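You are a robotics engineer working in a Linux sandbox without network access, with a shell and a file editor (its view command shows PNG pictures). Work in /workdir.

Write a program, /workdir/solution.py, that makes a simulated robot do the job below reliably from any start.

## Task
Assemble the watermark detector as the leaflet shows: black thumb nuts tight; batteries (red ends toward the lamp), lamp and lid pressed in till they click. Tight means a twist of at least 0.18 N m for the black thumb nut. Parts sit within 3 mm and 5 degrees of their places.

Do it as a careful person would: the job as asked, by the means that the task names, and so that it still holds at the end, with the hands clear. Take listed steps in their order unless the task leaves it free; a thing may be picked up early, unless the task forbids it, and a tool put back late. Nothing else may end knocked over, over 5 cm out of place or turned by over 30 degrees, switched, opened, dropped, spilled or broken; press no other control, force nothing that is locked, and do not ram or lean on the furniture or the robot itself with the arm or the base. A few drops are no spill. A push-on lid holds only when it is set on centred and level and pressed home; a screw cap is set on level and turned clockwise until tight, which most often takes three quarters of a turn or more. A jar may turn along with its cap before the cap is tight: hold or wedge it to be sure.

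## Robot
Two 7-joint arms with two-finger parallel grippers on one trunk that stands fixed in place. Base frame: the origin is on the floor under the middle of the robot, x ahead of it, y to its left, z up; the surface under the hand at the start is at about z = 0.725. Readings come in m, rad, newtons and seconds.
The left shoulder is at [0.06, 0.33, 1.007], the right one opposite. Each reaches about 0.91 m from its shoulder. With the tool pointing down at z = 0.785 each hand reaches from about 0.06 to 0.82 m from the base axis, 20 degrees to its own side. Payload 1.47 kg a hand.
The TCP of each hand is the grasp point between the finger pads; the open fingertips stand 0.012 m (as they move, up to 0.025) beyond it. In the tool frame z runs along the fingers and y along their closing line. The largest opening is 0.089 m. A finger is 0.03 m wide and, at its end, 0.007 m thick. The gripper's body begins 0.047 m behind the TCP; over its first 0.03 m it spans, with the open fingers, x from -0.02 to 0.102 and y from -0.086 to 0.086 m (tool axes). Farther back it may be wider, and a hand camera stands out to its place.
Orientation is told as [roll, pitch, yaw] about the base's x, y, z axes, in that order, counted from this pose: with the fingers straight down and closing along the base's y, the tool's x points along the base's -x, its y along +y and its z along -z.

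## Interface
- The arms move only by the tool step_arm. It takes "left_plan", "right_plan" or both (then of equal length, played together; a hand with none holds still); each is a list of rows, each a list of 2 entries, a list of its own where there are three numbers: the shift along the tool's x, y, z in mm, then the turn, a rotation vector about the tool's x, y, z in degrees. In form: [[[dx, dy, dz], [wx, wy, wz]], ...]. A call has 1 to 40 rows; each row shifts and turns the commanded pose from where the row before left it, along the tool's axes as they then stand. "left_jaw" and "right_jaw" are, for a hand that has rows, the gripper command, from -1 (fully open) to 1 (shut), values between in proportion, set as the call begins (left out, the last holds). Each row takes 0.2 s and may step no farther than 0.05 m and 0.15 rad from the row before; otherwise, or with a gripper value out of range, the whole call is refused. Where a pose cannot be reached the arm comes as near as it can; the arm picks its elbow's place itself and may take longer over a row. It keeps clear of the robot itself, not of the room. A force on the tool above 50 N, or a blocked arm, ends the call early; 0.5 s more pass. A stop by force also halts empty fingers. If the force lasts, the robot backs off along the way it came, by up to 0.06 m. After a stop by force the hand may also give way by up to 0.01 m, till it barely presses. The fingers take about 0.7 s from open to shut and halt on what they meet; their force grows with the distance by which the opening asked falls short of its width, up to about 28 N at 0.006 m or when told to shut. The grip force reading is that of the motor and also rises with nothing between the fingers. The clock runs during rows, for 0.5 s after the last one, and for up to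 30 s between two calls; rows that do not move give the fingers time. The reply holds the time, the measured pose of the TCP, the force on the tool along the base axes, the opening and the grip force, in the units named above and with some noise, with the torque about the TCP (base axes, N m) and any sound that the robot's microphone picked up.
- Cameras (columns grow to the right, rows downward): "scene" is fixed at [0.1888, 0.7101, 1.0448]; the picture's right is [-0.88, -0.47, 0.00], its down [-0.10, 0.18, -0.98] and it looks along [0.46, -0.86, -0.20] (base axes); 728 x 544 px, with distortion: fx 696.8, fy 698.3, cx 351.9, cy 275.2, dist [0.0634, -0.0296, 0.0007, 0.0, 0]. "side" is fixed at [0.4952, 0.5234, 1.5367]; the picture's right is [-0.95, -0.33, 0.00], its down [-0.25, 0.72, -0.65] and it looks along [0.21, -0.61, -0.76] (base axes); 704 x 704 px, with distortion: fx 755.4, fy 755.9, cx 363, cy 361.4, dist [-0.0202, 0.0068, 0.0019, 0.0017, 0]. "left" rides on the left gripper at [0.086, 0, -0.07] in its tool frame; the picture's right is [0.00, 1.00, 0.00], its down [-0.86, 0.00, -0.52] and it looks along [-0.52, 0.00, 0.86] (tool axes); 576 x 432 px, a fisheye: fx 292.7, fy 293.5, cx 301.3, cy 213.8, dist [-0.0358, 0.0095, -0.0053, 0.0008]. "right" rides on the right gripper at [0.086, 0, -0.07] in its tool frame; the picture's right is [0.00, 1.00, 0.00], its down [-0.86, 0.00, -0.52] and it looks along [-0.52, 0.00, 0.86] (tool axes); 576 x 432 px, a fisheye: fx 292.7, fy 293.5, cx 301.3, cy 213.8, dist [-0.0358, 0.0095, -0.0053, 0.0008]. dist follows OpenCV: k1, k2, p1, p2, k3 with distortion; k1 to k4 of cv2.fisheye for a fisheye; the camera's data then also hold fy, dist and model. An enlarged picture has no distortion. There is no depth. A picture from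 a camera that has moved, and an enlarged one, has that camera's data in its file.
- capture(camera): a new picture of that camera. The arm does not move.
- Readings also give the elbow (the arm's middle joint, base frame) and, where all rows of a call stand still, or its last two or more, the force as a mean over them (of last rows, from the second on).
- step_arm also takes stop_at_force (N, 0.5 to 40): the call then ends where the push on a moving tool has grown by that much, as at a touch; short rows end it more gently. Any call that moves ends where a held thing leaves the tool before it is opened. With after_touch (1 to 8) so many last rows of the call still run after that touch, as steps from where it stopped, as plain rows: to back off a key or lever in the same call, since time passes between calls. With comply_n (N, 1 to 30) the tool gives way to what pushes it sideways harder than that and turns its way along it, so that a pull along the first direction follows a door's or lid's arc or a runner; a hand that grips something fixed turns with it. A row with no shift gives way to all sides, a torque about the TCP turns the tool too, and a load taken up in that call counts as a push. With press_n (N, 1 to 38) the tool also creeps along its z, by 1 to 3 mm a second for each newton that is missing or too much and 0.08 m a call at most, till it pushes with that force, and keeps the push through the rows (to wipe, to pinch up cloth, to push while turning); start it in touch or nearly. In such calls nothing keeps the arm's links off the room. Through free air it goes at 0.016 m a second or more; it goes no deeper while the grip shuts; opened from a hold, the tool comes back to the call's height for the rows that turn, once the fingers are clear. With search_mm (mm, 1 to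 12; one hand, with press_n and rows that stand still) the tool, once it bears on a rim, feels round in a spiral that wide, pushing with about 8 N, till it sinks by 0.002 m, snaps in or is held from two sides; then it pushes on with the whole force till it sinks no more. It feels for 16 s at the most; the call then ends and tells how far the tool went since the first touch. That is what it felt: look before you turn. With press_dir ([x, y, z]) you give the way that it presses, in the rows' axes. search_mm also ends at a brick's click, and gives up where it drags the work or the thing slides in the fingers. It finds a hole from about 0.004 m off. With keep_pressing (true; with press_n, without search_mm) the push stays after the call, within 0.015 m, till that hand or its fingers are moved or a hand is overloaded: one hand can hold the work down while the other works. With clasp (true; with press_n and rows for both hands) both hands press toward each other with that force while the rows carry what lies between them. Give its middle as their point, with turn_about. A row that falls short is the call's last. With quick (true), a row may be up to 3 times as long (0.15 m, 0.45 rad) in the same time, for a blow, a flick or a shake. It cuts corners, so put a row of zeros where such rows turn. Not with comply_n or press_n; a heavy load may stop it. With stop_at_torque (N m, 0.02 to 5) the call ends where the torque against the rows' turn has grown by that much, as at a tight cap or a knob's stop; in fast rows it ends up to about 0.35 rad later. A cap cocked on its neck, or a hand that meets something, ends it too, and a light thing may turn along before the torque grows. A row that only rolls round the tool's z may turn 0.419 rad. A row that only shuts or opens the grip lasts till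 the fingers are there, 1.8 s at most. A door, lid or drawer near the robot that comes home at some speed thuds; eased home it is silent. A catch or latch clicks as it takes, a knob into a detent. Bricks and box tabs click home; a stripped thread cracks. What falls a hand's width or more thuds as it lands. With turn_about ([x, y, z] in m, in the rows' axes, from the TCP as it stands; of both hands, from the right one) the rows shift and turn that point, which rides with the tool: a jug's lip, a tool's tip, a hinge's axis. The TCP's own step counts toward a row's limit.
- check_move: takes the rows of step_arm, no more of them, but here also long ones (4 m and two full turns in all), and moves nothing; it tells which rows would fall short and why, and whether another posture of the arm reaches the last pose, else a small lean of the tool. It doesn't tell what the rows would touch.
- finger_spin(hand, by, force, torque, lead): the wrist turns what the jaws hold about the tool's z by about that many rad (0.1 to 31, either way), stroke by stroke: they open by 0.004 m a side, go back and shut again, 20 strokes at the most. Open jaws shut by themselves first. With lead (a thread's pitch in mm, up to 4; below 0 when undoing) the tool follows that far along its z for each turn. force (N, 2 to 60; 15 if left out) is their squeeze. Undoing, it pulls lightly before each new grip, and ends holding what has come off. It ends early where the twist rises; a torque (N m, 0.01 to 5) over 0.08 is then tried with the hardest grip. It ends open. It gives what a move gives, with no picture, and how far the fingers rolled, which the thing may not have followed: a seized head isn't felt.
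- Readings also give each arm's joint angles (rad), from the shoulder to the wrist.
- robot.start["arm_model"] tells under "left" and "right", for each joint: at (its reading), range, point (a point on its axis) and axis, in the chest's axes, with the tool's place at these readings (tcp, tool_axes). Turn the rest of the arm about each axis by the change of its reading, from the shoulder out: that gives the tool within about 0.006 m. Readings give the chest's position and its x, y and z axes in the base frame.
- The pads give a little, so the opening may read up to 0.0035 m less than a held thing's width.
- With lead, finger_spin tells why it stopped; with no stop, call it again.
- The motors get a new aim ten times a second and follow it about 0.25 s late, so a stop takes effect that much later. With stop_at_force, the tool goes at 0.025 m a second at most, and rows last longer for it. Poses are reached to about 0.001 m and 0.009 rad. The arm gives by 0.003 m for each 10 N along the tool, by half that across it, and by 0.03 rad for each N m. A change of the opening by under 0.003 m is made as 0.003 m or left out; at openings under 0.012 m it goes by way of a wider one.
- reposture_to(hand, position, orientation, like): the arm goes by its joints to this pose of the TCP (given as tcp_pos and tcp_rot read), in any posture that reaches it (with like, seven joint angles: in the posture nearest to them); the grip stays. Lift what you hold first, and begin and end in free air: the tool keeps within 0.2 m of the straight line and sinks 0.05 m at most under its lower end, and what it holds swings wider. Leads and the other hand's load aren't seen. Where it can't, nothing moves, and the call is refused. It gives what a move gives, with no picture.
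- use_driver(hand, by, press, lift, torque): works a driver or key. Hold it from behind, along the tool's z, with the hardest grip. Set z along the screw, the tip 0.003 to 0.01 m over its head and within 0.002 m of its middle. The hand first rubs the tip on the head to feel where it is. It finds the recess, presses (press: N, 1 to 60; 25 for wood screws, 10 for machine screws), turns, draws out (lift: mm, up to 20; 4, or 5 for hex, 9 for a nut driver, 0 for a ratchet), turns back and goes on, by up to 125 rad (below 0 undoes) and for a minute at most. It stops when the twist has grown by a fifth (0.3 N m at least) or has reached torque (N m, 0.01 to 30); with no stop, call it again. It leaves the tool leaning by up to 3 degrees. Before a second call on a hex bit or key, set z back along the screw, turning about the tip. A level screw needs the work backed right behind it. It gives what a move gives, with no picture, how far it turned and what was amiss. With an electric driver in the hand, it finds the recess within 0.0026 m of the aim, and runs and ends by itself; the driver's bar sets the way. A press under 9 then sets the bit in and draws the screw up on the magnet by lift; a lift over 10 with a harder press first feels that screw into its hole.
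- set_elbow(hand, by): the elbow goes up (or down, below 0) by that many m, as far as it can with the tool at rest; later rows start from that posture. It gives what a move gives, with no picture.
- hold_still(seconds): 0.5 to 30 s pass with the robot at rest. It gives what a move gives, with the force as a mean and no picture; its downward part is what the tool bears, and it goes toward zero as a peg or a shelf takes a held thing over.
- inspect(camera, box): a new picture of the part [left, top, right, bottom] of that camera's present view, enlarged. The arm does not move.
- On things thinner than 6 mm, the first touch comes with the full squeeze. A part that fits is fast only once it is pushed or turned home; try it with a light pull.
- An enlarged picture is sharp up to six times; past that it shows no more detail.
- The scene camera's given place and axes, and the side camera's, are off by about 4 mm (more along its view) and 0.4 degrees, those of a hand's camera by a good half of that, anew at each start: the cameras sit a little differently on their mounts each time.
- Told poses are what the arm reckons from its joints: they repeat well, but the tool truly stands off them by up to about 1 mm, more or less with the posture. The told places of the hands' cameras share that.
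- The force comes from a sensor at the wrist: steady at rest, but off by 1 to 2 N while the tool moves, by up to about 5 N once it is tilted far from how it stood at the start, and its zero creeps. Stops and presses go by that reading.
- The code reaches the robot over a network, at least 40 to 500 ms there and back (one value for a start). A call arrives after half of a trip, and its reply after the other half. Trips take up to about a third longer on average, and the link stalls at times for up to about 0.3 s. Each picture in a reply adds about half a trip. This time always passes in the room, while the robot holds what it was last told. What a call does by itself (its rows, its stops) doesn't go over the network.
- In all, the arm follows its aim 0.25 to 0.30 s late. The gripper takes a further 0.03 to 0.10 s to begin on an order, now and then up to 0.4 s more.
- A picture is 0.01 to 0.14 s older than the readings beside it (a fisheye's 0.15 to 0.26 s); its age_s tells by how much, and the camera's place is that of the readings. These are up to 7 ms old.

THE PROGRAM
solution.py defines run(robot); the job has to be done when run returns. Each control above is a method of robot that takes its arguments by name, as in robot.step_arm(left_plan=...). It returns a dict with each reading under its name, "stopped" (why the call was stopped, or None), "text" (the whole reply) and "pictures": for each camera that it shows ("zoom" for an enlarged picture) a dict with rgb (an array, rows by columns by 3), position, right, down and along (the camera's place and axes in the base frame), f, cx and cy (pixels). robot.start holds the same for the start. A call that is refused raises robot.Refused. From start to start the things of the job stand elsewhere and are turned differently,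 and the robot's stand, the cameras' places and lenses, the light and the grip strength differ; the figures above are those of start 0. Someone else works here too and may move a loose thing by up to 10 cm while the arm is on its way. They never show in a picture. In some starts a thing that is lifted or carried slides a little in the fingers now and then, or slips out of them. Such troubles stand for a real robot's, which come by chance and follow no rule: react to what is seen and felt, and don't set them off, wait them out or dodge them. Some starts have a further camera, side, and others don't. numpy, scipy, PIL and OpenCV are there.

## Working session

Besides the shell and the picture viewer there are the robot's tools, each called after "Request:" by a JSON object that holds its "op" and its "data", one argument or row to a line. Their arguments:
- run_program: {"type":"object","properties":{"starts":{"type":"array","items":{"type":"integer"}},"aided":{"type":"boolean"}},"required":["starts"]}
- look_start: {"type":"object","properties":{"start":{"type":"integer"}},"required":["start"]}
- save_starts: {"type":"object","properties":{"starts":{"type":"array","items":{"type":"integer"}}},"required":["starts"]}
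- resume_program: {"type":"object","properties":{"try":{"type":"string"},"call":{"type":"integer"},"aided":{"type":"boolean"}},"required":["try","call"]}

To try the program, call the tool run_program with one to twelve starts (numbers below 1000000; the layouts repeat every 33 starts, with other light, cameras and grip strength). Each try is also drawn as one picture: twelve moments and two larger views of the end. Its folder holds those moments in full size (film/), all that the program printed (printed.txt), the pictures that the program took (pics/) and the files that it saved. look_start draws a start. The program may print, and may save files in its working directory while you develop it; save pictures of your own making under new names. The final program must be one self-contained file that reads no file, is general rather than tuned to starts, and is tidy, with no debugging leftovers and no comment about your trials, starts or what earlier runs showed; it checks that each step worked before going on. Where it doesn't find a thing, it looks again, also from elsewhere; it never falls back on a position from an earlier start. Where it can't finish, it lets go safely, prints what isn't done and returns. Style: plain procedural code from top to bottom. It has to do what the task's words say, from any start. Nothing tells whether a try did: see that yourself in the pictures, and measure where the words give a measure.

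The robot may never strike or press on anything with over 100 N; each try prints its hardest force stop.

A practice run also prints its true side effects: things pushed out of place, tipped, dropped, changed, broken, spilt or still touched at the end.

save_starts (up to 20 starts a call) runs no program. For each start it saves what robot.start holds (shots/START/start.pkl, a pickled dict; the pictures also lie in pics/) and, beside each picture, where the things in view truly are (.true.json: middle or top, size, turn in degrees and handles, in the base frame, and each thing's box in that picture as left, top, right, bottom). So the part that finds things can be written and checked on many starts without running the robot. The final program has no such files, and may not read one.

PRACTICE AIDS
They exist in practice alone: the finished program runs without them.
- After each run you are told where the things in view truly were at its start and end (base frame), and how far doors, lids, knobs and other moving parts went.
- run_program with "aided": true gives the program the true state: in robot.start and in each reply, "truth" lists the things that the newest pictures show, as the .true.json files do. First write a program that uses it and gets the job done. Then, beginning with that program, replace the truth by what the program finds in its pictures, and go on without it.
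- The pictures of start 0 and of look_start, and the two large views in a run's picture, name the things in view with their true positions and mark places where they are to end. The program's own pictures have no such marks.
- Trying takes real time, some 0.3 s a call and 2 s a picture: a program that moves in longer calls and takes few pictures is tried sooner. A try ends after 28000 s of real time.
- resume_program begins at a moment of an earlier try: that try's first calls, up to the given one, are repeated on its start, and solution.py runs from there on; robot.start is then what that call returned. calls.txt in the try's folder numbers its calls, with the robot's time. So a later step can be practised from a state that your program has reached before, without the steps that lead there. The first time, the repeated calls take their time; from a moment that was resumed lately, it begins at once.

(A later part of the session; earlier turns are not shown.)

```bash
cd /workdir && ls && cat build.sh && wc -l src/*.py && cat src/a_head.py src/b_models.py
```

```text
__pycache__
body.py
build.sh
dev.py
dv.py
exp.py
exp2.py
exp3.py
exp4.py
fitbase.py
fitparts.py
fitparts2.py
lib0.py
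mont.py
ortho.py
pics
runs
shots
solution.py
src
src_ctx2
start0
sub.py
t1.py
t2.py
t3.py
t4.py
t5.py
t6.py
t7.py
t8.py
tab.py
vis.py
#!/bin/bash
# ./build.sh final => clean file ; ./build.sh ['python line'] => debug build
cd /workdir
if [ "$1" = final ]; then cat src/[a-h]_*.py > solution.py; else cat src/[a-h]_*.py src/x_debug.py > solution.py; echo "$1" >> solution.py; fi
python3 -m py_compile solution.py
   78 src/a_head.py
  150 src/b_models.py
  275 src/c_vision.py
  225 src/d_motion.py
  320 src/e_plan.py
  156 src/f_find.py
  363 src/g_job.py
  207 src/x_debug.py
 1774 total
"""Assembles the watermark detector in the order of its leaflet.

Everything is found with the two hand cameras, by fitting the outlines of simple solid models to the pictures.
Poses are 4 x 4 matrices in the robot's base frame, in metres; the models are written in millimetres.
"""
from collections import namedtuple
from itertools import product
from types import SimpleNamespace

import cv2
import numpy as np
from numpy.linalg import inv, norm
from scipy.ndimage import (binary_erosion, binary_opening, distance_transform_edt, gaussian_filter1d, grey_closing,
                           label, maximum_filter, minimum_filter1d)
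from scipy.optimize import least_squares
from scipy.spatial.transform import Rotation

MM = 1e-3
DEG = np.pi / 180
TABLE = 0.725
UP = np.array([0.0, 0.0, 1.0])
HANDS = ("left", "right")


class Trouble(Exception):
    """A step did not work out; the text says why."""


# ---------------------------------------------------------------- poses

def unit(v):
    return v / np.maximum(norm(v, axis=-1, keepdims=True), 1e-12)


def pose(position=(0, 0, 0), yaw=0.0, pitch=0.0, roll=0.0):
    T = np.eye(4)
    T[:3, :3] = Rotation.from_euler("xyz", [roll, pitch, yaw]).as_matrix()
    T[:3, 3] = position
    return T


def shifted(T, by):
    T = T.copy()
    T[:3, 3] += by
    return T


def twist(x):
    T = np.eye(4)
    T[:3, :3] = Rotation.from_rotvec(x[3:]).as_matrix()
    T[:3, 3] = x[:3]
    return T


def untwist(T):
    return np.r_[T[:3, 3], Rotation.from_matrix(T[:3, :3]).as_rotvec()]


def apply(T, points):
    return np.asarray(points) @ T[:3, :3].T + T[:3, 3]


def wrap(angle):
    return (angle + np.pi) % (2 * np.pi) - np.pi


def heading(T):
    return np.arctan2(T[1, 0], T[0, 0])


def at_height(T, z):
    return shifted(T, UP * (z - T[2, 3]))


def dot(a, b):
    return (a * b).sum(-1, keepdims=True)


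# ---------------------------------------------------------------- models

Solid = namedtuple("Solid", "centre half colour bevel axis")

# Colours as offsets from the table's green: log red/green, log blue/green, log brightness, and their leeway.
COLOURS = {
    "table": (0.0, 0.0, -0.1, 0.06, 0.6), "white": (0.21, 0.03, 0.45, 0.07, 0.4),
    "black": (0.15, 0.15, -0.9, 0.12, 0.45), "red": (1.0, 0.1, -0.7, 0.4, 0.6),
    "steel": (0.14, 0.13, 0.0, 0.15, 1.0), "grey": (0.14, 0.12, 0.2, 0.06, 0.45),
    "teal": (-0.2, 0.17, 0.15, 0.3, 0.5), "paper": (0.14, 0.1, 0.55, 0.15, 0.4),
    "clear": (0.025, 0.09, 0.12, 0.04, 0.3), "blue": (0.0, 0.43, -0.35, 0.12, 0.45),
    "navy": (-0.05, 0.5, -0.6, 0.16, 0.5), "nut": (0.15, 0.13, -0.6, 0.07, 0.4),
    "green": (-0.3, -0.3, -0.15, 0.17, 0.5), "orange": (0.72, -0.5, -0.1, 0.2, 0.5),
    "slate": (0.08, 0.19, -0.1, 0.06, 0.45), "wood": (0.5, -0.23, -0.25, 0.15, 0.5),
    "shadow": (0.15, 0.15, -1.5, 0.3, 0.9), "open": (0.0, 0.0, 0.0, 9.0, 9.0),
    "finger": (0.15, 0.15, -1.3, 0.15, 0.6),
}
COLOUR_INDEX = {name: i for i, name in enumerate(COLOURS)}
COLOUR_TABLE = np.array(list(COLOURS.values()), np.float32)


def box(u, v, w, colour, bevel=0.5):
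    span = np.array([sorted(u), sorted(v), sorted(w)], float) * MM
    return Solid(span.mean(1), (span[:, 1] - span[:, 0]) / 2, COLOUR_INDEX[colour], bevel * MM, None)


def rod(centre, axis, radius, length, colour, bevel=0.5):
    half = np.full(3, radius * MM)
    half[axis] = length * MM / 2
    return Solid(np.array(centre, float) * MM, half, COLOUR_INDEX[colour], bevel * MM, axis)


def skeleton(solids, spacing=2.0 * MM):
    """Points along the solids' edges: place, direction, the two faces' normals, rounding, side, owner."""
    rows, E = [], np.eye(3)
    for i, s in enumerate(solids):
        inner = s.half - s.bevel
        for a in range(3) if s.axis is None else [s.axis]:
            b, c = (a + 1) % 3, (a + 2) % 3
            n = int(2 * inner[a] / spacing)
            along = ((np.arange(n) + 0.5) / max(n, 1) * 2 - 1) * inner[a]
            if s.axis is None:
                for sb, sc, t in product((-1, 1), (-1, 1), along):
                    place = s.centre + E[a] * t + E[b] * sb * inner[b] + E[c] * sc * inner[c]
                    rows.append(np.r_[place, E[a], E[b] * sb, E[c] * sc, s.bevel, 0, i])
                continue
            for side, t in product((-1, 1), along):
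                rows.append(np.r_[s.centre + E[a] * t, E[a], E[b], E[c], s.half[b], side, i])
            count = max(14, int(2 * np.pi * inner[b] / spacing))
            for side, t in product((-1, 1), np.arange(count) * 2 * np.pi / count):
                out = E[b] * np.cos(t) + E[c] * np.sin(t)
                place = s.centre + E[a] * side * inner[a] + out * inner[b]
                rows.append(np.r_[place, np.cross(E[a], out), out, E[a] * side, s.bevel, 0, i])
    return np.array(rows)


def model(name, size, cues, solids, creases=False, period=180, marks=()):
    """cues: the colours that give it away from afar; period: the turn about z, in degrees, that leaves it the same;
    marks: printed spots that tell its way round."""
    return SimpleNamespace(name=name, half=np.array(size) * MM / 2, cues=cues, solids=solids, edges=skeleton(solids),
                           creases=creases, period=period * DEG, marks=marks)


PLATE = 22.0
TRAY, SOCKET, SLOT, POCKET = -61.5, -1.5, 23.5, 62.5
POST, POST_TOP = 37.0, 66.0


def base_solids():
    """The base in its own frame: x runs from the battery tray to the posts, z starts at its foot."""
    def wall(middle, u, v, height):
        return box((middle + u[0], middle + u[1]), v, (PLATE - 1, PLATE + height), "black")

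    solids = [box((-102.5, 102.5), (-52, 52), (0, PLATE), "white", 2.2), wall(TRAY, (-26, 26), (-2, 2), 7),
              box((-47.5, -31.5), (-45, -35), (PLATE - 1, PLATE + 3), "red", 0.7)]
    for s in (-1, 1):
        solids += [wall(TRAY, (25.5 * s, 28.5 * s), (-20, 20), 9), wall(TRAY, (-26, 26), (17 * s, 20 * s), 7),
                   wall(SOCKET, (11.4 * s, 14.4 * s), (-18.4, 18.4), 6),
                   wall(SOCKET, (-12, 12), (15.4 * s, 18.4 * s), 6),
                   wall(SLOT, (-5.4, 5.4), (24.4 * s, 27.4 * s), 16),
                   wall(POCKET, (-23.4, 23.4), (24.4 * s, 27.4 * s), 16),
                   rod((POCKET, POST * s, (PLATE + POST_TOP) / 2), 2, 3, POST_TOP - PLATE, "steel", 1)]
        for t in (-1, 1):
            solids += [wall(SLOT, (2.4 * t, 5.4 * t), (20 * s, 25 * s), 16),
                       wall(POCKET, (20.4 * t, 23.4 * t), (18 * s, 25 * s), 16)]
    return solids


BASE = model("detector base", (205, 104, 44), ["white"], base_solids(), period=360)
STAMP = model("stamp plate", (40, 48, 8), ["grey", "paper"], [
    box((-20, 20), (-24, 24), (-4, 4), "grey"), box((-13, 13), (-15.5, 15.5), (4, 4.05), "paper", 0),
    box((-11.2, 11.2), (-13.4, 13.4), (4.05, 4.1), "teal", 0)], creases=True)
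BLOCK = model("clear acrylic block", (40, 48, 20), ["clear"], [
    box((-20, 20), (-24, 24), (-10, 10), "clear", 0.4)], creases=True)
FRAME = model("blue clamp frame", (48, 94, 6), ["blue"], [
    box((-24, 24), (-47, 47), (-3, 3), "blue", 0.3), rod((0, 0, 3), 2, 18, 0.05, "open", 0),
    rod((0, -POST, 3), 2, 3.75, 0.05, "open", 0), rod((0, POST, 3), 2, 3.75, 0.05, "open", 0)])
NUT = model("black thumb nut", (26, 26, 13), ["nut"], [
    rod((0, 0, 2), 2, 13.3, 9, "nut", 0.3), rod((0, 0, 6.5), 2, 3.3, 0.05, "shadow", 0),
    rod((0, 0, -4.5), 2, 7.5, 4, "nut", 0.3)], period=0)
FILTER = model("green filter slide", (4, 48, 42), ["green", "wood"], [
    box((-2, 2), (-24, 24), (15, 21), "green"), box((-2, 2), (-24, 24), (-21, -15), "green"),
    box((-2, 2), (-24, -18), (-16, 16), "green"), box((-2, 2), (18, 24), (-16, 16), "green"),
    box((-0.3, 0.3), (-19, 19), (-16, 16), "open", 0)])
LAMP = model("orange lamp plug", (22, 30, 32), ["orange"], [
    box((-11, 11), (-15, 15), (-16, 16), "orange", 1.8), rod((12.6, 0, 3.3), 0, 7.7, 3.3, "white", 1.5)], period=360,
    marks=[((-4, s * 4.5, 16), "black") for s in (-1, 1)] + [((4, s * 4.5, 16), "orange") for s in (-1, 1)])
BATTERY = model("battery", (50, 14, 14), ["navy", "red"], [
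    rod((-7, 0, 0), 0, 7, 36, "navy"), rod((17.4, 0, 0), 0, 7, 12.8, "red"),
    rod((24.4, 0, 0), 0, 2.5, 1.2, "steel", 0.3)], period=360)
LID = model("grey battery lid", (64, 47, 18), ["slate"], [
    box((-32, 32), (-23.5, 23.5), (-9, 9), "slate", 0.4)], creases=True)
FILTER_HOLDER = [box((2.5 * s, 20 * s), (-30, 30), (-31, -11), "wood") for s in (-1, 1)]
STANDS = {FRAME.name: [box((-34, 34), (-31, 31), (-15, -3), "wood")], FILTER.name: FILTER_HOLDER,
          BATTERY.name: [box((-18, 18), (-27, 27), (-11, -3), "wood")]}


def lying(height, pitch=0, roll=0):
    return pose((0, 0, TABLE + height * MM), 0, pitch * DEG, roll * DEG)


# The ways in which each thing may lie, the usual one first.
RESTINGS = {
    BASE.name: [lying(0)], STAMP.name: [lying(4)], BLOCK.name: [lying(10)], FRAME.name: [lying(15), lying(3)],
    NUT.name: [lying(6.5)], FILTER.name: [lying(31), lying(21)], LAMP.name: [lying(16)],
    BATTERY.name: [lying(11), lying(7)], LID.name: [lying(9)],
}


def half_height(thing, T):
    return np.abs(T[2, :3]) @ thing.half


def reach_of_tips(gap):
    """How far the fingertips stand beyond the TCP at this opening."""
    return np.sqrt(0.055 ** 2 - (gap / 2 - 0.009) ** 2) - 0.030


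def gripper(gap):
    """The hand's solids in the tool frame."""
    tip, pad = reach_of_tips(gap) / MM, gap / 2 / MM
    solids = [box((-27, 27), (-52, 52), (-150, -47), "finger"), box((-56, -27), (-20, 20), (-120, -80), "finger")]
    for s in (-1, 1):
        solids += [box((-15.5, 15.5), (pad * s, (pad + 7) * s), (tip - 38, tip), "finger"),
                   box((-9, 9), ((pad + 7) * s, (pad + 13.5) * s), (tip - 38, tip - 7), "finger"),
                   box((-15, 15), ((pad + 3) * s, (pad + 19) * s), (tip - 68, tip - 38), "finger"),
                   box((-7, 7), ((pad + 19) * s, (pad + 48) * s), (tip - 90, tip - 52), "finger")]
    return solids
```

```bash
cd /workdir && cat src/c_vision.py src/d_motion.py
```

```text
# ---------------------------------------------------------------- seeing

def camera_of(picture):
    T = pose(picture["position"])
    T[:3, :3] = Rotation.from_matrix(np.stack([picture[k] for k in ("right", "down", "along")], 1)).as_matrix()
    return T


def make_view(picture, tool, gap, mount, usual_tint=None):
    """A picture with its corrected camera pose, its colours counted from the table's, and the fingers in it."""
    told = camera_of(picture)
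    rgb = picture["rgb"].astype(np.float32)
    level = np.log(cv2.GaussianBlur(rgb, (0, 0), 0.9) + 8)
    tint = np.stack([level[..., 0] - level[..., 1], level[..., 2] - level[..., 1], level[..., 1]], -1)
    few = tint[::4, ::4].reshape(-1, 3)
    table = np.array([-0.15, -0.14, 4.8], np.float32) if usual_tint is None else usual_tint.copy()
    for leeway in (0.16, 0.08, 0.05) if usual_tint is None else (0.06,):
        green = few[(norm(few[:, :2] - table[:2], axis=1) < leeway) & (few[:, 2] > 3.6)]
        if len(green) > 0.08 * len(few):
            table = np.median(green, 0)
    return SimpleNamespace(lens=picture, told=told, camera=told @ mount, rgb=rgb, tint=tint - table, table=table,
                           tool=tool, hand=(gripper(gap), tool))


def pixels(view, points):
    lens = view.lens
    p = apply(inv(view.camera), points)
    x, y, z = p[..., 0], p[..., 1], p[..., 2]
    if lens.get("model") == "fisheye":
        r = np.maximum(np.hypot(x, y), 1e-9)
        t, k = np.minimum(np.arctan2(r, z), 1.5), lens["dist"]
        scale = np.where(t < 1.0, t * (1 + k[0] * t ** 2 + k[1] * t ** 4 + k[2] * t ** 6 + k[3] * t ** 8), 9) / r
    else:
        scale = 1 / np.maximum(z, 1e-3)
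    return np.stack([lens["f"] * x * scale + lens["cx"], lens.get("fy", lens["f"]) * y * scale + lens["cy"]], -1)


def in_picture(view, uv, margin=4):
    height, width = view.rgb.shape[:2]
    return (uv.min(-1) > margin) & (uv[..., 0] < width - margin) & (uv[..., 1] < height - margin)


def sample(image, uv):
    flat = uv.astype(np.float32).reshape(len(uv), -1, 2)
    values = cv2.remap(image, flat[..., 0], flat[..., 1], cv2.INTER_LINEAR, borderMode=cv2.BORDER_REPLICATE)
    return values.reshape(uv.shape[:-1] + image.shape[2:])


def likeness(tint, colour):
    c = COLOUR_TABLE[colour]
    hue = ((tint[..., 0] - c[..., 0]) ** 2 + (tint[..., 1] - c[..., 1]) ** 2) / c[..., 3] ** 2
    return np.exp(-0.5 * (hue + ((tint[..., 2] - c[..., 2]) / c[..., 4]) ** 2))


def cast(bodies, eye, targets):
    """What the rays from eye to the targets meet first: distance, running number of the solid, and colour."""
    rays = unit(targets - eye)
    depth, owner = np.full(len(rays), np.inf), np.full(len(rays), -1)
    colours = []
    for solids, T in bodies:
        start, d = apply(inv(T), eye), rays @ T[:3, :3]
        d[np.abs(d) < 1e-9] = 1e-9
        for s in solids:
            o = start - s.centre
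            t1, t2 = (-s.half - o) / d, (s.half - o) / d
            near, far = np.minimum(t1, t2).max(1), np.maximum(t1, t2).min(1)
            if s.axis is not None:
                k = [(s.axis + 1) % 3, (s.axis + 2) % 3]
                a, b = (d[:, k] ** 2).sum(1), d[:, k] @ o[k]
                square = b * b - a * (o[k] @ o[k] - s.half[k[0]] ** 2)
                root = np.sqrt(np.maximum(square, 0))
                near = np.maximum(near, (-b - root) / a)
                far = np.where(square > 0, np.minimum(far, (-b + root) / a), -1)
            hit = (near < far) & (near > 0) & (near < depth)
            depth[hit], owner[hit] = near[hit], len(colours)
            colours.append(s.colour)
    return depth, owner, np.array(colours + [COLOUR_INDEX["table"]])[owner]


def outline(thing, T, view, others, most=10000):
    """The thing's edge points that this view should show, with the colours on either side of them."""
    K = thing.edges[::1 + len(thing.edges) // most]
    eye = view.camera[:3, 3]
    place, bevel, side, own = apply(T, K[:, :3]), K[:, 12:13], K[:, 13], K[:, 14]
    along, first, second = (K[:, i:i + 3] @ T[:3, :3].T for i in (3, 6, 9))
    to_eye = unit(eye - place)
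    a, b = (first * to_eye).sum(1), (second * to_eye).sum(1)
    out = unit(np.cross(along, to_eye))
    out *= np.where(side != 0, side, np.sign((out * (first + second)).sum(1)))[:, None]
    rim = (a * b < 0) | (side != 0)
    crease = (a > 0.2) & (b > 0.2) & thing.creases & (own == 0)
    place = place + bevel * np.where(rim[:, None], out, (first + second) / np.sqrt(2))
    step = 0.4 * MM + 0.42 * bevel * (side == 0)[:, None]
    keep = (rim | crease) & (np.abs((along * to_eye).sum(1)) < 0.93) & in_picture(view, pixels(view, place), 8)
    place, along, out, own, step, crease = (x[keep] for x in (place, along, out, own, step, crease))
    n = len(place)
    depth, owner, colour = cast([(thing.solids, T)] + others, eye, np.r_[place - 0.3 * MM * out, place + step * out])
    open_side = depth[n:] > norm(place - eye, axis=1) - 6 * MM
    keep = (owner[:n] == own) & open_side & ((colour[:n] != colour[n:]) | crease)
    return SimpleNamespace(place=place[keep], along=along[keep], out=out[keep], inner=colour[:n][keep],
                           outer=colour[n:][keep], count=int(keep.sum()))


def find_edges(view, seen, reach):
    """Looks across each expected edge for the real one: pixel, direction in px^-1 m, offset, whether it was found."""
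    uv = pixels(view, seen.place)
    along = pixels(view, seen.place + seen.along * MM) - uv
    across = unit(along)[:, ::-1] * [-1, 1]
    scale = ((pixels(view, seen.place + seen.out * MM) - uv) * across).sum(1) / MM
    across, scale = across * np.sign(scale)[:, None], np.maximum(np.abs(scale), 100)
    pixel = 1 / np.median(scale)
    blur, reach = max(0.16 * MM, 0.8 * pixel), max(reach, 2 * pixel)
    step = blur / 1.6
    count = int(reach / step) + 5
    offsets = np.arange(-count, count + 1) * step
    spread = np.linspace(-1, 1, 5) * max(1, 1.5 * pixel / MM)
    grid = (uv[:, None, None] + (across * scale[:, None])[:, None, None] * offsets[None, :, None, None]
            + along[:, None, None] * spread[None, None, :, None])
    profile = sample(view.rgb, grid).mean(2)
    slope = gaussian_filter1d(profile, 1.6, axis=1, order=1) * 5 / (profile.mean(1, keepdims=True) + 12)
    change = np.stack([2 * (slope[..., 0] - slope[..., 1]), 2 * (slope[..., 2] - slope[..., 1]), slope.mean(-1)], -1)
    inner, outer = COLOUR_TABLE[seen.inner], COLOUR_TABLE[seen.outer]
    expected = (outer[:, :3] - inner[:, :3]) * [2, 2, 1]
    sure = (norm(expected, axis=1) > 0.6) & (np.maximum(inner[:, 4], outer[:, 4]) < 1)
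    strength = norm(change, axis=2)
    strength[sure[:, None] & ((change * expected[:, None]).sum(2) < 0)] = 0
    merit = np.sqrt(strength) * np.exp(-0.5 * (offsets / reach) ** 2)
    merit[(strength < np.roll(strength, 1, 1)) | (strength < np.roll(strength, -1, 1))] = 0
    merit[:, :4] = merit[:, -4:] = 0
    rows, k = np.arange(len(uv)), np.clip(merit.argmax(1), 1, 2 * count - 1)
    before, peak, after = strength[rows, k - 1], strength[rows, k], strength[rows, k + 1]
    offset = offsets[k] + step * np.clip(0.5 * (before - after) / np.minimum(before - 2 * peak + after, -1e-6), -1, 1)
    found = (merit[rows, k] > 0) & (peak > np.clip(0.15 * norm(expected, axis=1), 0.06, 0.2))
    return uv + across * (scale * offset)[:, None], across / scale[:, None], offset, found, pixel


def fit(thing, guess, view, others, leeway, reaches=(3, 1.6, 0.9, 0.6), axes=np.eye(3)):
    """Draws the model onto the picture's edges. leeway is how far it may go from the guess, along and about
    the axes, in mm and degrees. Gives the pose and the share of its edges that the picture bears out."""
    stiffness = np.diag(1 / (np.array(leeway) * np.repeat([MM, DEG], 3)) ** 2)
    frame = np.eye(4)
    frame[:3, :3], frame[:3, 3] = axes, guess[:3, 3]
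    local = inv(frame) @ guess
    x, share = np.zeros(6), 0.0
    for reach in reaches:
        T = frame @ twist(x) @ local
        seen = outline(thing, T, view, others + [view.hand])
        if seen.count < 10:
            return guess, 0.0
        target, across, _, found, pixel = find_edges(view, seen, reach * MM)
        points = apply(inv(T), seen.place)
        misses = [((pixels(view, apply(frame @ twist(x + dx) @ local, points)) - target) * across).sum(1)
                  for dx in np.r_[np.zeros((1, 6)), np.eye(6) * 1e-4]]
        miss, slope = misses[0], (np.array(misses[1:]) - misses[0]).T / 1e-4
        dx = np.zeros(6)
        for width in (1, 0.5, 0.3, 0.2, 0.2):
            scatter = max(width * reach * MM, 0.4 * pixel)
            weight = found / (1 + ((miss + slope @ dx) / scatter) ** 2) ** 2 / max(0.3 * MM, 0.7 * pixel) ** 2
            dx = -np.linalg.solve(slope.T @ (slope * weight[:, None]) + stiffness,
                                  slope.T @ (weight * miss) + stiffness @ x)
        x = x + dx
        share = np.mean(found & (np.abs(miss + slope @ dx) < max(0.35 * MM, 0.8 * pixel)))
    return frame @ twist(x) @ local, share


def colour_match(thing, T, view, others):
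    """How well the picture's colours agree with the thing standing there, from 0 to 1."""
    eye, radius = view.camera[:3, 3], norm(thing.half)
    grid = np.stack(np.meshgrid(*[np.linspace(-radius, radius, 44)] * 2), -1).reshape(-1, 2)
    points = T[:3, 3] + grid @ view.camera[:3, :2].T
    _, owner, colour = cast([(thing.solids, T)] + others + [view.hand], eye, points)
    uv = pixels(view, points)
    mine = (owner >= 0) & (owner < len(thing.solids)) & in_picture(view, uv) & (colour != COLOUR_INDEX["open"])
    if mine.sum() < 8:
        return 0.0
    match = np.minimum(3 * likeness(sample(view.tint, uv[mine]), colour[mine]), 1)
    if thing is BLOCK:
        match[cast(others, eye, points[mine])[1] >= 0] = 1
    score = np.mean(match) * np.mean([match[colour[mine] == c].mean() for c in set(colour[mine])]) ** 0.5
    if thing.marks:
        spots = pixels(view, apply(T, np.array([place for place, _ in thing.marks]) * MM))
        hue = sample(view.tint, spots)[:, :2]
        wanted = COLOUR_TABLE[[COLOUR_INDEX[colour] for _, colour in thing.marks], :2]
        score *= 0.8 + 0.2 * np.tanh(4 * ((hue - hue.mean(0)) * (wanted - wanted.mean(0))).mean())
    return score


def top_view(view, z, low, high, step):
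    """The picture laid onto the level plane at z: colours, and where it shows that plane at all."""
    x, y = np.meshgrid(np.arange(low[0], high[0], step), np.arange(low[1], high[1], step), indexing="ij")
    points = np.stack([x, y, np.full_like(x, z)], -1)
    uv = pixels(view, points)
    coarse = points[::3, ::3]
    hidden = cast([view.hand], view.camera[:3, 3], coarse.reshape(-1, 3))[1].reshape(coarse.shape[:2]) >= 0
    hidden = np.kron(maximum_filter(hidden, 3), np.ones((3, 3), bool))[:x.shape[0], :x.shape[1]]
    return sample(view.tint, uv), in_picture(view, uv) & ~hidden


def blobs(thing, view, low, high, most):
    """The likeliest places for the thing: patches of its size and colour with the table round them."""
    step = 2.5 * MM
    tint, shown = top_view(view, TABLE + 15 * MM, low, high, step)
    table = likeness(tint, COLOUR_INDEX["table"]) * shown
    tint = tint - cv2.blur(tint * table[..., None], (51, 51)) / (cv2.blur(table, (51, 51))[..., None] + 0.02)
    like = np.max([likeness(tint, COLOUR_INDEX[colour]) for colour in thing.cues], 0) * shown
    size = int(1.7 * np.sqrt(np.sort(thing.half)[1:].prod()) / step) | 1
    span = int(2 * thing.half.max() / step) | 1
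    inner, outer = (span + 4, span + 4), (span + 20, span + 20)
    ring = [(cv2.boxFilter(x, -1, outer, normalize=False) - cv2.boxFilter(x, -1, inner, normalize=False))
            / (np.prod(outer) - np.prod(inner)) for x in (like, table)]
    score = (cv2.blur(like, (size, size)) - ring[0]) * (0.15 + ring[1]) ** 2
    peaks = np.argwhere((score == maximum_filter(score, size + 2)) & (score > max(0.02, 0.2 * score.max())))
    peaks = peaks[np.argsort(-score[tuple(peaks.T)])[:most]]
    return np.array(low) + peaks * step


def scan(thing, resting, xy, view, radius):
    """Tries the resting pose at all headings and places round xy; gives the best few."""
    size = norm(thing.half)
    step = max(MM, size / 55)
    z = resting[2, 3] + 0.5 * half_height(thing, resting)
    slack, margin = int(radius / step), int(1.5 * size / step) + 4
    low = np.array(xy) - (slack + margin) * step
    tint, shown = top_view(view, z, low, low + (2 * (slack + margin) + 0.5) * step, step)
    smooth = cv2.GaussianBlur(tint * np.float32([2, 2, 0.8]), (0, 0), 0.9)
    gx, gy = np.gradient(smooth, axis=0), np.gradient(smooth, axis=1)
    edges = np.array([norm(gx * np.cos(a) + gy * np.sin(a), axis=2) for a in np.arange(8) * np.pi / 8])
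    edges = np.maximum(edges - 0.7 * np.roll(edges, 4, 0), 0)
    faint = 0.01 + 0.05 * norm(COLOUR_TABLE[thing.solids[0].colour, :3] * [2, 2, 0.8])
    edges = (edges / (edges + faint) * shown).astype(np.float32)
    likes = {s.colour: np.float32(0.5) * likeness(tint, s.colour) * shown for s in thing.solids}
    eye, width = view.camera[:3, 3], 2 * slack + 1
    period = max(thing.period, DEG) if resting[2, 2] > 0.99 else 2 * np.pi
    tries = []
    for yaw in np.arange(0, period - 1e-6, min(2.5 * step / size, 7.5 * DEG)):
        T = pose((xy[0], xy[1], 0), yaw) @ resting
        seen = outline(thing, T, view, [], most=700)
        if seen.count < 8:
            continue
        edge, beside, inside = ((eye + (p - eye) * ((z - eye[2]) / (p[:, 2:] - eye[2])))[:, :2] for p in (
            seen.place, seen.place + seen.along * MM, seen.place - seen.out * 1.5 * MM))
        ways = np.round(np.arctan2(*(beside - edge).T[::-1]) / (np.pi / 8) + 4).astype(int) % 8
        edge, inside = (np.clip(np.round((p - low) / step).astype(int) - slack, 0, 2 * margin) for p in (edge, inside))
        score = np.zeros((width, width), np.float32)
        for way, (i, j), (k, m), colour in zip(ways, edge, inside, seen.inner):
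            score += edges[way, i:i + width, j:j + width]
            score += likes[colour][k:k + width, m:m + width]
        best = np.unravel_index(score.argmax(), score.shape)
        tries.append((score.max() / seen.count, yaw, shifted(T, np.r_[(np.array(best) - slack) * step, 0])))
    chosen = []
    for score, yaw, T in sorted(tries, key=lambda t: -t[0]):
        apart = all(abs(wrap((yaw - other) * 2 * np.pi / period)) * period / (2 * np.pi) > 0.5 for other, _ in chosen)
        if apart and len(chosen) < 2 and score > 0.85 * max(t[0] for t in tries):
            chosen.append((yaw, T))
    return [T for _, T in chosen]


def judge(thing, guess, view, leeway=(10, 10, 3, 0.3, 0.3, 10), others=(), axes=np.eye(3)):
    """Fits the thing; gives its pose and a score from 0 to 1 for its edges and colours."""
    others = list(others)
    if thing is FILTER and guess[2, 2] > 0.9 and guess[2, 3] < TABLE + 36 * MM:
        others.append((FILTER_HOLDER, guess))
    T, share = fit(thing, guess, view, others, leeway, axes=axes)
    whole = outline(thing, T, view, others + [view.hand]).count / (1 + outline(
        thing, T, SimpleNamespace(**{**vars(view), "camera": facing(view.camera, T[:3, 3])}), others).count)
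    return T, share * colour_match(thing, T, view, others) * min(1.0, 0.3 + whole)


def facing(camera, point):
    """The camera turned on the spot so as to look at the point."""
    T = camera.copy()
    T[:3, :3] = Rotation.align_vectors([point - camera[:3, 3]], [camera[:3, 2]])[0].as_matrix() @ camera[:3, :3]
    return T


# ---------------------------------------------------------------- moving

world = SimpleNamespace()
FINGERS_DOWN = np.diag([-1.0, 1.0, -1.0, 1.0])
SHOULDER = {"left": np.array([0.06, 0.33, 1.007]), "right": np.array([0.06, -0.33, 1.007])}
UPPER_ARM, FOREARM, WRIST_OFFSET, WRIST_TO_TCP = 0.2977, 0.3512, 0.076, 0.247
WIDE_OPEN = 0.089
TRAVEL = TABLE + 0.15
STILL = [[0.0, 0.0, 0.0], [0.0, 0.0, 0.0]]
MAP_LOW, MAP_HIGH, MAP_STEP = np.array([0.25, -0.8]), np.array([1.1, 0.65]), 5 * MM
LEAFLET_TOP, LEAFLET_LEAN = TABLE + 0.28, 0.36
HULL = np.array([(x, y * s, z) for s in (-1, 1) for x, y, z in (
    (-15, 55, 20), (15, 55, 20), (0, 20, 25), (0, 90, -50), (-27, 52, -47), (27, 52, -47), (112, 22, -62),
    (112, 22, -104), (70, 22, -62), (-56, 20, -80), (-48, 52, -140), (48, 52, -140))]) * MM


def tool(hand):
    roll, pitch, yaw = world.reading[hand + "_tcp_rot"]
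    return pose(world.reading[hand + "_tcp_pos"], yaw, pitch, roll) @ FINGERS_DOWN


def opening(hand):
    return world.reading[hand + "_finger_gap"]


def last_joint(hand):
    """The wrist's roll, counted the way that tightens a nut."""
    return world.reading[hand + "_joint angles"][6] * (1 if hand == "right" else -1)


def wrist(hand, position, z):
    """With the elbow up: the arm's stretch as a share of its length, the tool's x where the last joint is in the
    middle of its range, and the cosine between forearm and tool."""
    flange = position - WRIST_TO_TCP * z - SHOULDER[hand]
    forearm = unit(flange)
    for _ in range(3):
        ahead = unit(forearm - dot(forearm, z) * z)
        line = flange - WRIST_OFFSET * ahead
        length = norm(line, axis=-1, keepdims=True)
        bend = 0.22 + np.arccos(np.clip((length ** 2 + FOREARM ** 2 - UPPER_ARM ** 2) / (2 * length * FOREARM), -1, 1))
        forearm = unit(line) * np.cos(bend) - unit(UP - dot(UP, unit(line)) * unit(line)) * np.sin(bend)
    return length[..., 0] / (UPPER_ARM + FOREARM), ahead, dot(forearm, z)[..., 0]


def roll_of(hand, T):
    ahead = wrist(hand, T[..., :3, 3], T[..., :3, 2])[1]
    return np.arctan2(-dot(ahead, T[..., :3, 1]), dot(ahead, T[..., :3, 0]))[..., 0]


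def rolled(hand, position, z, roll):
    """The tool pose at this place, pointing along z, with the last joint rolled so far."""
    ahead = wrist(hand, np.array(position), z)[1]
    x = ahead * np.cos(roll) + np.cross(z, ahead) * np.sin(roll)
    T = np.eye(4)
    T[:3] = np.stack([x, np.cross(z, x), z, position], 1)
    return T


def leaflet_room(tools):
    """How far the hand stays in front of the leaflets at these tool poses."""
    points = HULL @ tools[..., :3, :3].swapaxes(-1, -2) + tools[..., None, :3, 3]
    column = np.clip(((points[..., 1] - MAP_LOW[1]) / MAP_STEP).astype(int), 0, len(world.leaflets) - 1)
    room = world.leaflets[column] + LEAFLET_LEAN * (points[..., 2] - TABLE) - points[..., 0]
    return np.maximum(room, points[..., 2] - LEAFLET_TOP).min(-1)


def crowding(room, least):
    return np.where(room > least, np.exp(-np.maximum(room - least, 0) / (1.5 * least)), np.inf)


def strain(hand, T):
    """What it costs the arm to hold these tool poses: 0 at ease, infinite out of reach."""
    stretch, ahead, in_line = wrist(hand, T[..., :3, 3], T[..., :3, 2])
    roll = np.arccos(np.clip(dot(ahead, T[..., :3, 0])[..., 0], -1, 1))
    out = T[..., :3, 3] - WRIST_TO_TCP * T[..., :3, 2] - SHOULDER[hand]
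    across = np.arctan2(-out[..., 1] * np.sign(SHOULDER[hand][1]), out[..., 0])
    cost = np.maximum(stretch - 0.93, 0) * 25 + np.maximum(roll - 2.4, 0) * 3 + np.maximum(across - 0.6, 0) * 3
    return np.where((stretch < 0.985) & (roll < 2.85) & (in_line < 0.93) & (across < 0.9), cost, np.inf)


def straight(start, end, step, turn=0.1):
    """Poses at even steps from start to end."""
    by = untwist(inv(start) @ end)
    count = int(max(norm(by[:3]) / step, norm(by[3:]) / turn)) + 1
    return [start @ twist(by * (i + 1) / count) for i in range(count)]


def swing(hand, start, end, step):
    """Poses from start to end that turn the way round which the last joint allows."""
    first, last = last_joint(hand) + wrap(roll_of(hand, start) - last_joint(hand)), roll_of(hand, end)
    tilt = norm(end[:3, 2] - start[:3, 2])
    count = int(max(norm(end[:3, 3] - start[:3, 3]) / step, abs(last - first) / 0.12, tilt / 0.08)) + 1
    path = []
    for share in np.arange(1, count + 1) / count:
        between = start + (end - start) * share
        T = rolled(hand, between[:3, 3], unit(between[:3, 2]), first + (last - first) * share)
        path += straight(path[-1] if path else start, T, 0.048, 0.145)
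    return path


def play(hand, path, gap=None, settle=0, **options):
    """Runs the hand along the poses; gap is the opening asked of the fingers. Tells whether it was stopped."""
    poses = [world.aim[hand]] + list(path)
    steps = [untwist(inv(a) @ b) for a, b in zip(poses, poses[1:])]
    rows = [[(s[:3] / MM).tolist(), (s[3:] / DEG).tolist()] for s in steps] + [STILL] * settle
    if gap is not None:
        options[hand + "_jaw"] = float(np.clip(1 - 2 * gap / WIDE_OPEN, -1, 1))
    for first in range(0, len(rows), 40):
        try:
            world.reading = world.robot.step_arm(**{hand + "_plan": rows[first:first + 40]}, **options)
        except world.robot.Refused as refusal:
            raise Trouble(f"a move was refused ({refusal})")
        world.heard += [line for line in world.reading["text"].splitlines() if line.startswith("heard")]
        if world.reading["stopped"]:
            world.aim[hand] = tool(hand)
            return True
    world.aim[hand] = poses[-1]
    return False


def move(hand, target, step=0.03, **options):
    return play(hand, straight(world.aim[hand], target, step), **options)


def glide(hand, path, gap=None):
    """Runs through free air, where nothing should stop the hand, and comes to rest."""
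    if play(hand, path, gap, settle=2):
        raise Trouble(f"the {hand} hand was stopped on its way ({world.reading['stopped']})")
    if norm(world.aim[hand][:3, 3] - tool(hand)[:3, 3]) > 2 * MM:
        world.aim[hand] = tool(hand)


def rise(hand, height, gap=None):
    glide(hand, straight(world.aim[hand], shifted(world.aim[hand], UP * height), 0.012), gap)


def route(hand, target, step=0.04):
    """Up, across and down to the target; drawn back toward the robot where a leaflet is in the way."""
    start = world.aim[hand]
    near = untwist(inv(start) @ target)
    if norm(near[:2]) < 0.015 and norm(near[3:]) < 0.2:
        return straight(start, target, step / 2)
    first, last = (at_height(T, max(T[2, 3], TRAVEL)) for T in (start, target))
    for back in (0, 0.06, 0.12, 0.2):
        a, b = (shifted(T, (-np.clip(T[0, 3] - 0.5, 0, back), 0, 0)) for T in (first, last))
        across = swing(hand, a, b, step)
        if leaflet_room(np.array(across)).min() > 15 * MM:
            break
    if back:
        across = straight(first, a, step) + across + straight(b, last, step)
    return straight(start, first, step) + across + straight(last, target, step / 2)


def travel(hand, target, gap=None):
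    for _ in range(2):
        glide(hand, route(hand, target), gap)
        off = untwist(inv(tool(hand)) @ target)
        if norm(off[:3]) < 4 * MM and norm(off[3:]) < 3 * DEG:
            return
        world.aim[hand] = tool(hand)
    raise Trouble(f"the {hand} hand did not get where it was sent")


def park(hand):
    place = np.array([0.36, 0.44 * np.sign(SHOULDER[hand][1]), TABLE + 0.27])
    if norm(world.aim[hand][:3, 3] - place) > 0.02:
        glide(hand, route(hand, rolled(hand, place, -UP, np.clip(last_joint(hand), -2, 2))))


def use(hand):
    park("right" if hand == "left" else "left")
    world.active = hand


def home_in(hand, target, within=0.3 * MM, tries=6):
    """The joints stick and slip by about a millimetre: nudges the aim till the measured pose is on target."""
    for _ in range(tries):
        now = tool(hand)
        shift = target[:3, 3] - now[:3, 3]
        turn = Rotation.from_matrix(target[:3, :3] @ now[:3, :3].T).as_rotvec()
        if norm(shift[:2]) < within and abs(shift[2]) < 0.7 * MM and norm(turn) < 0.4 * DEG:
            return
        aim = shifted(world.aim[hand], shift * (1.0 if norm(shift) > 1.5 * MM else 0.7))
        aim[:3, :3] = Rotation.from_rotvec(0.8 * turn).as_matrix() @ aim[:3, :3]
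        if move(hand, aim, 0.005, settle=1, stop_at_force=12):
            return


def lower(hand, by, force=5, step=0.002):
    """Goes straight down till it meets something; tells whether it did."""
    return move(hand, shifted(world.aim[hand], -UP * by), step, stop_at_force=force, settle=1)


def look(hand, point=None, radius=None):
    """A view from the hand's camera: all of it, or enlarged round the point."""
    if point is None:
        picture = world.robot.capture(camera=hand)["pictures"][hand]
    else:
        camera = tool(hand) @ world.camera_in_tool[hand] @ world.mount[hand]
        lens = world.lens[hand]
        height, width = lens["rgb"].shape[:2]
        middle = pixels(SimpleNamespace(lens=lens, camera=camera), point)
        half = int(np.clip(lens["f"] * np.arctan2(radius, norm(point - camera[:3, 3])), 48, 170))
        u, v = (int(np.clip(m, half, size - half)) for m, size in zip(middle, (width, height)))
        picture = world.robot.inspect(camera=hand, box=[u - half, v - half, u + half, v + half])["pictures"]["zoom"]
    return make_view(picture, tool(hand), opening(hand), world.mount[hand], world.tint[hand])


def viewpoint(hand, point, distance, roll, tilt):
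    """The tool pose, tilted away from the shoulder, from which the camera looks straight at the point."""
    z = unit((point - SHOULDER[hand]) * [1, 1, 0]) * np.sin(tilt) - UP * np.cos(tilt)
    T = rolled(hand, point - 0.1 * z, z, roll)
    return shifted(T, point - apply(T @ world.camera_in_tool[hand], UP * distance))


def viewpoints(hand, point, distance):
    """The poses from which the hand can look at the point, in the order of their roll."""
    for tilt in np.array([0, 12, 24]) * DEG:
        poses = np.array([viewpoint(hand, point, distance, roll, tilt) for roll in np.arange(-2.6, 2.61, 0.2)])
        poses = poses[(strain(hand, poses) < 1.2) & (leaflet_room(poses) > 0.02) & (poses[:, 2, 3] > TABLE + 0.11)]
        if len(poses) > 14:
            break
    return poses
```

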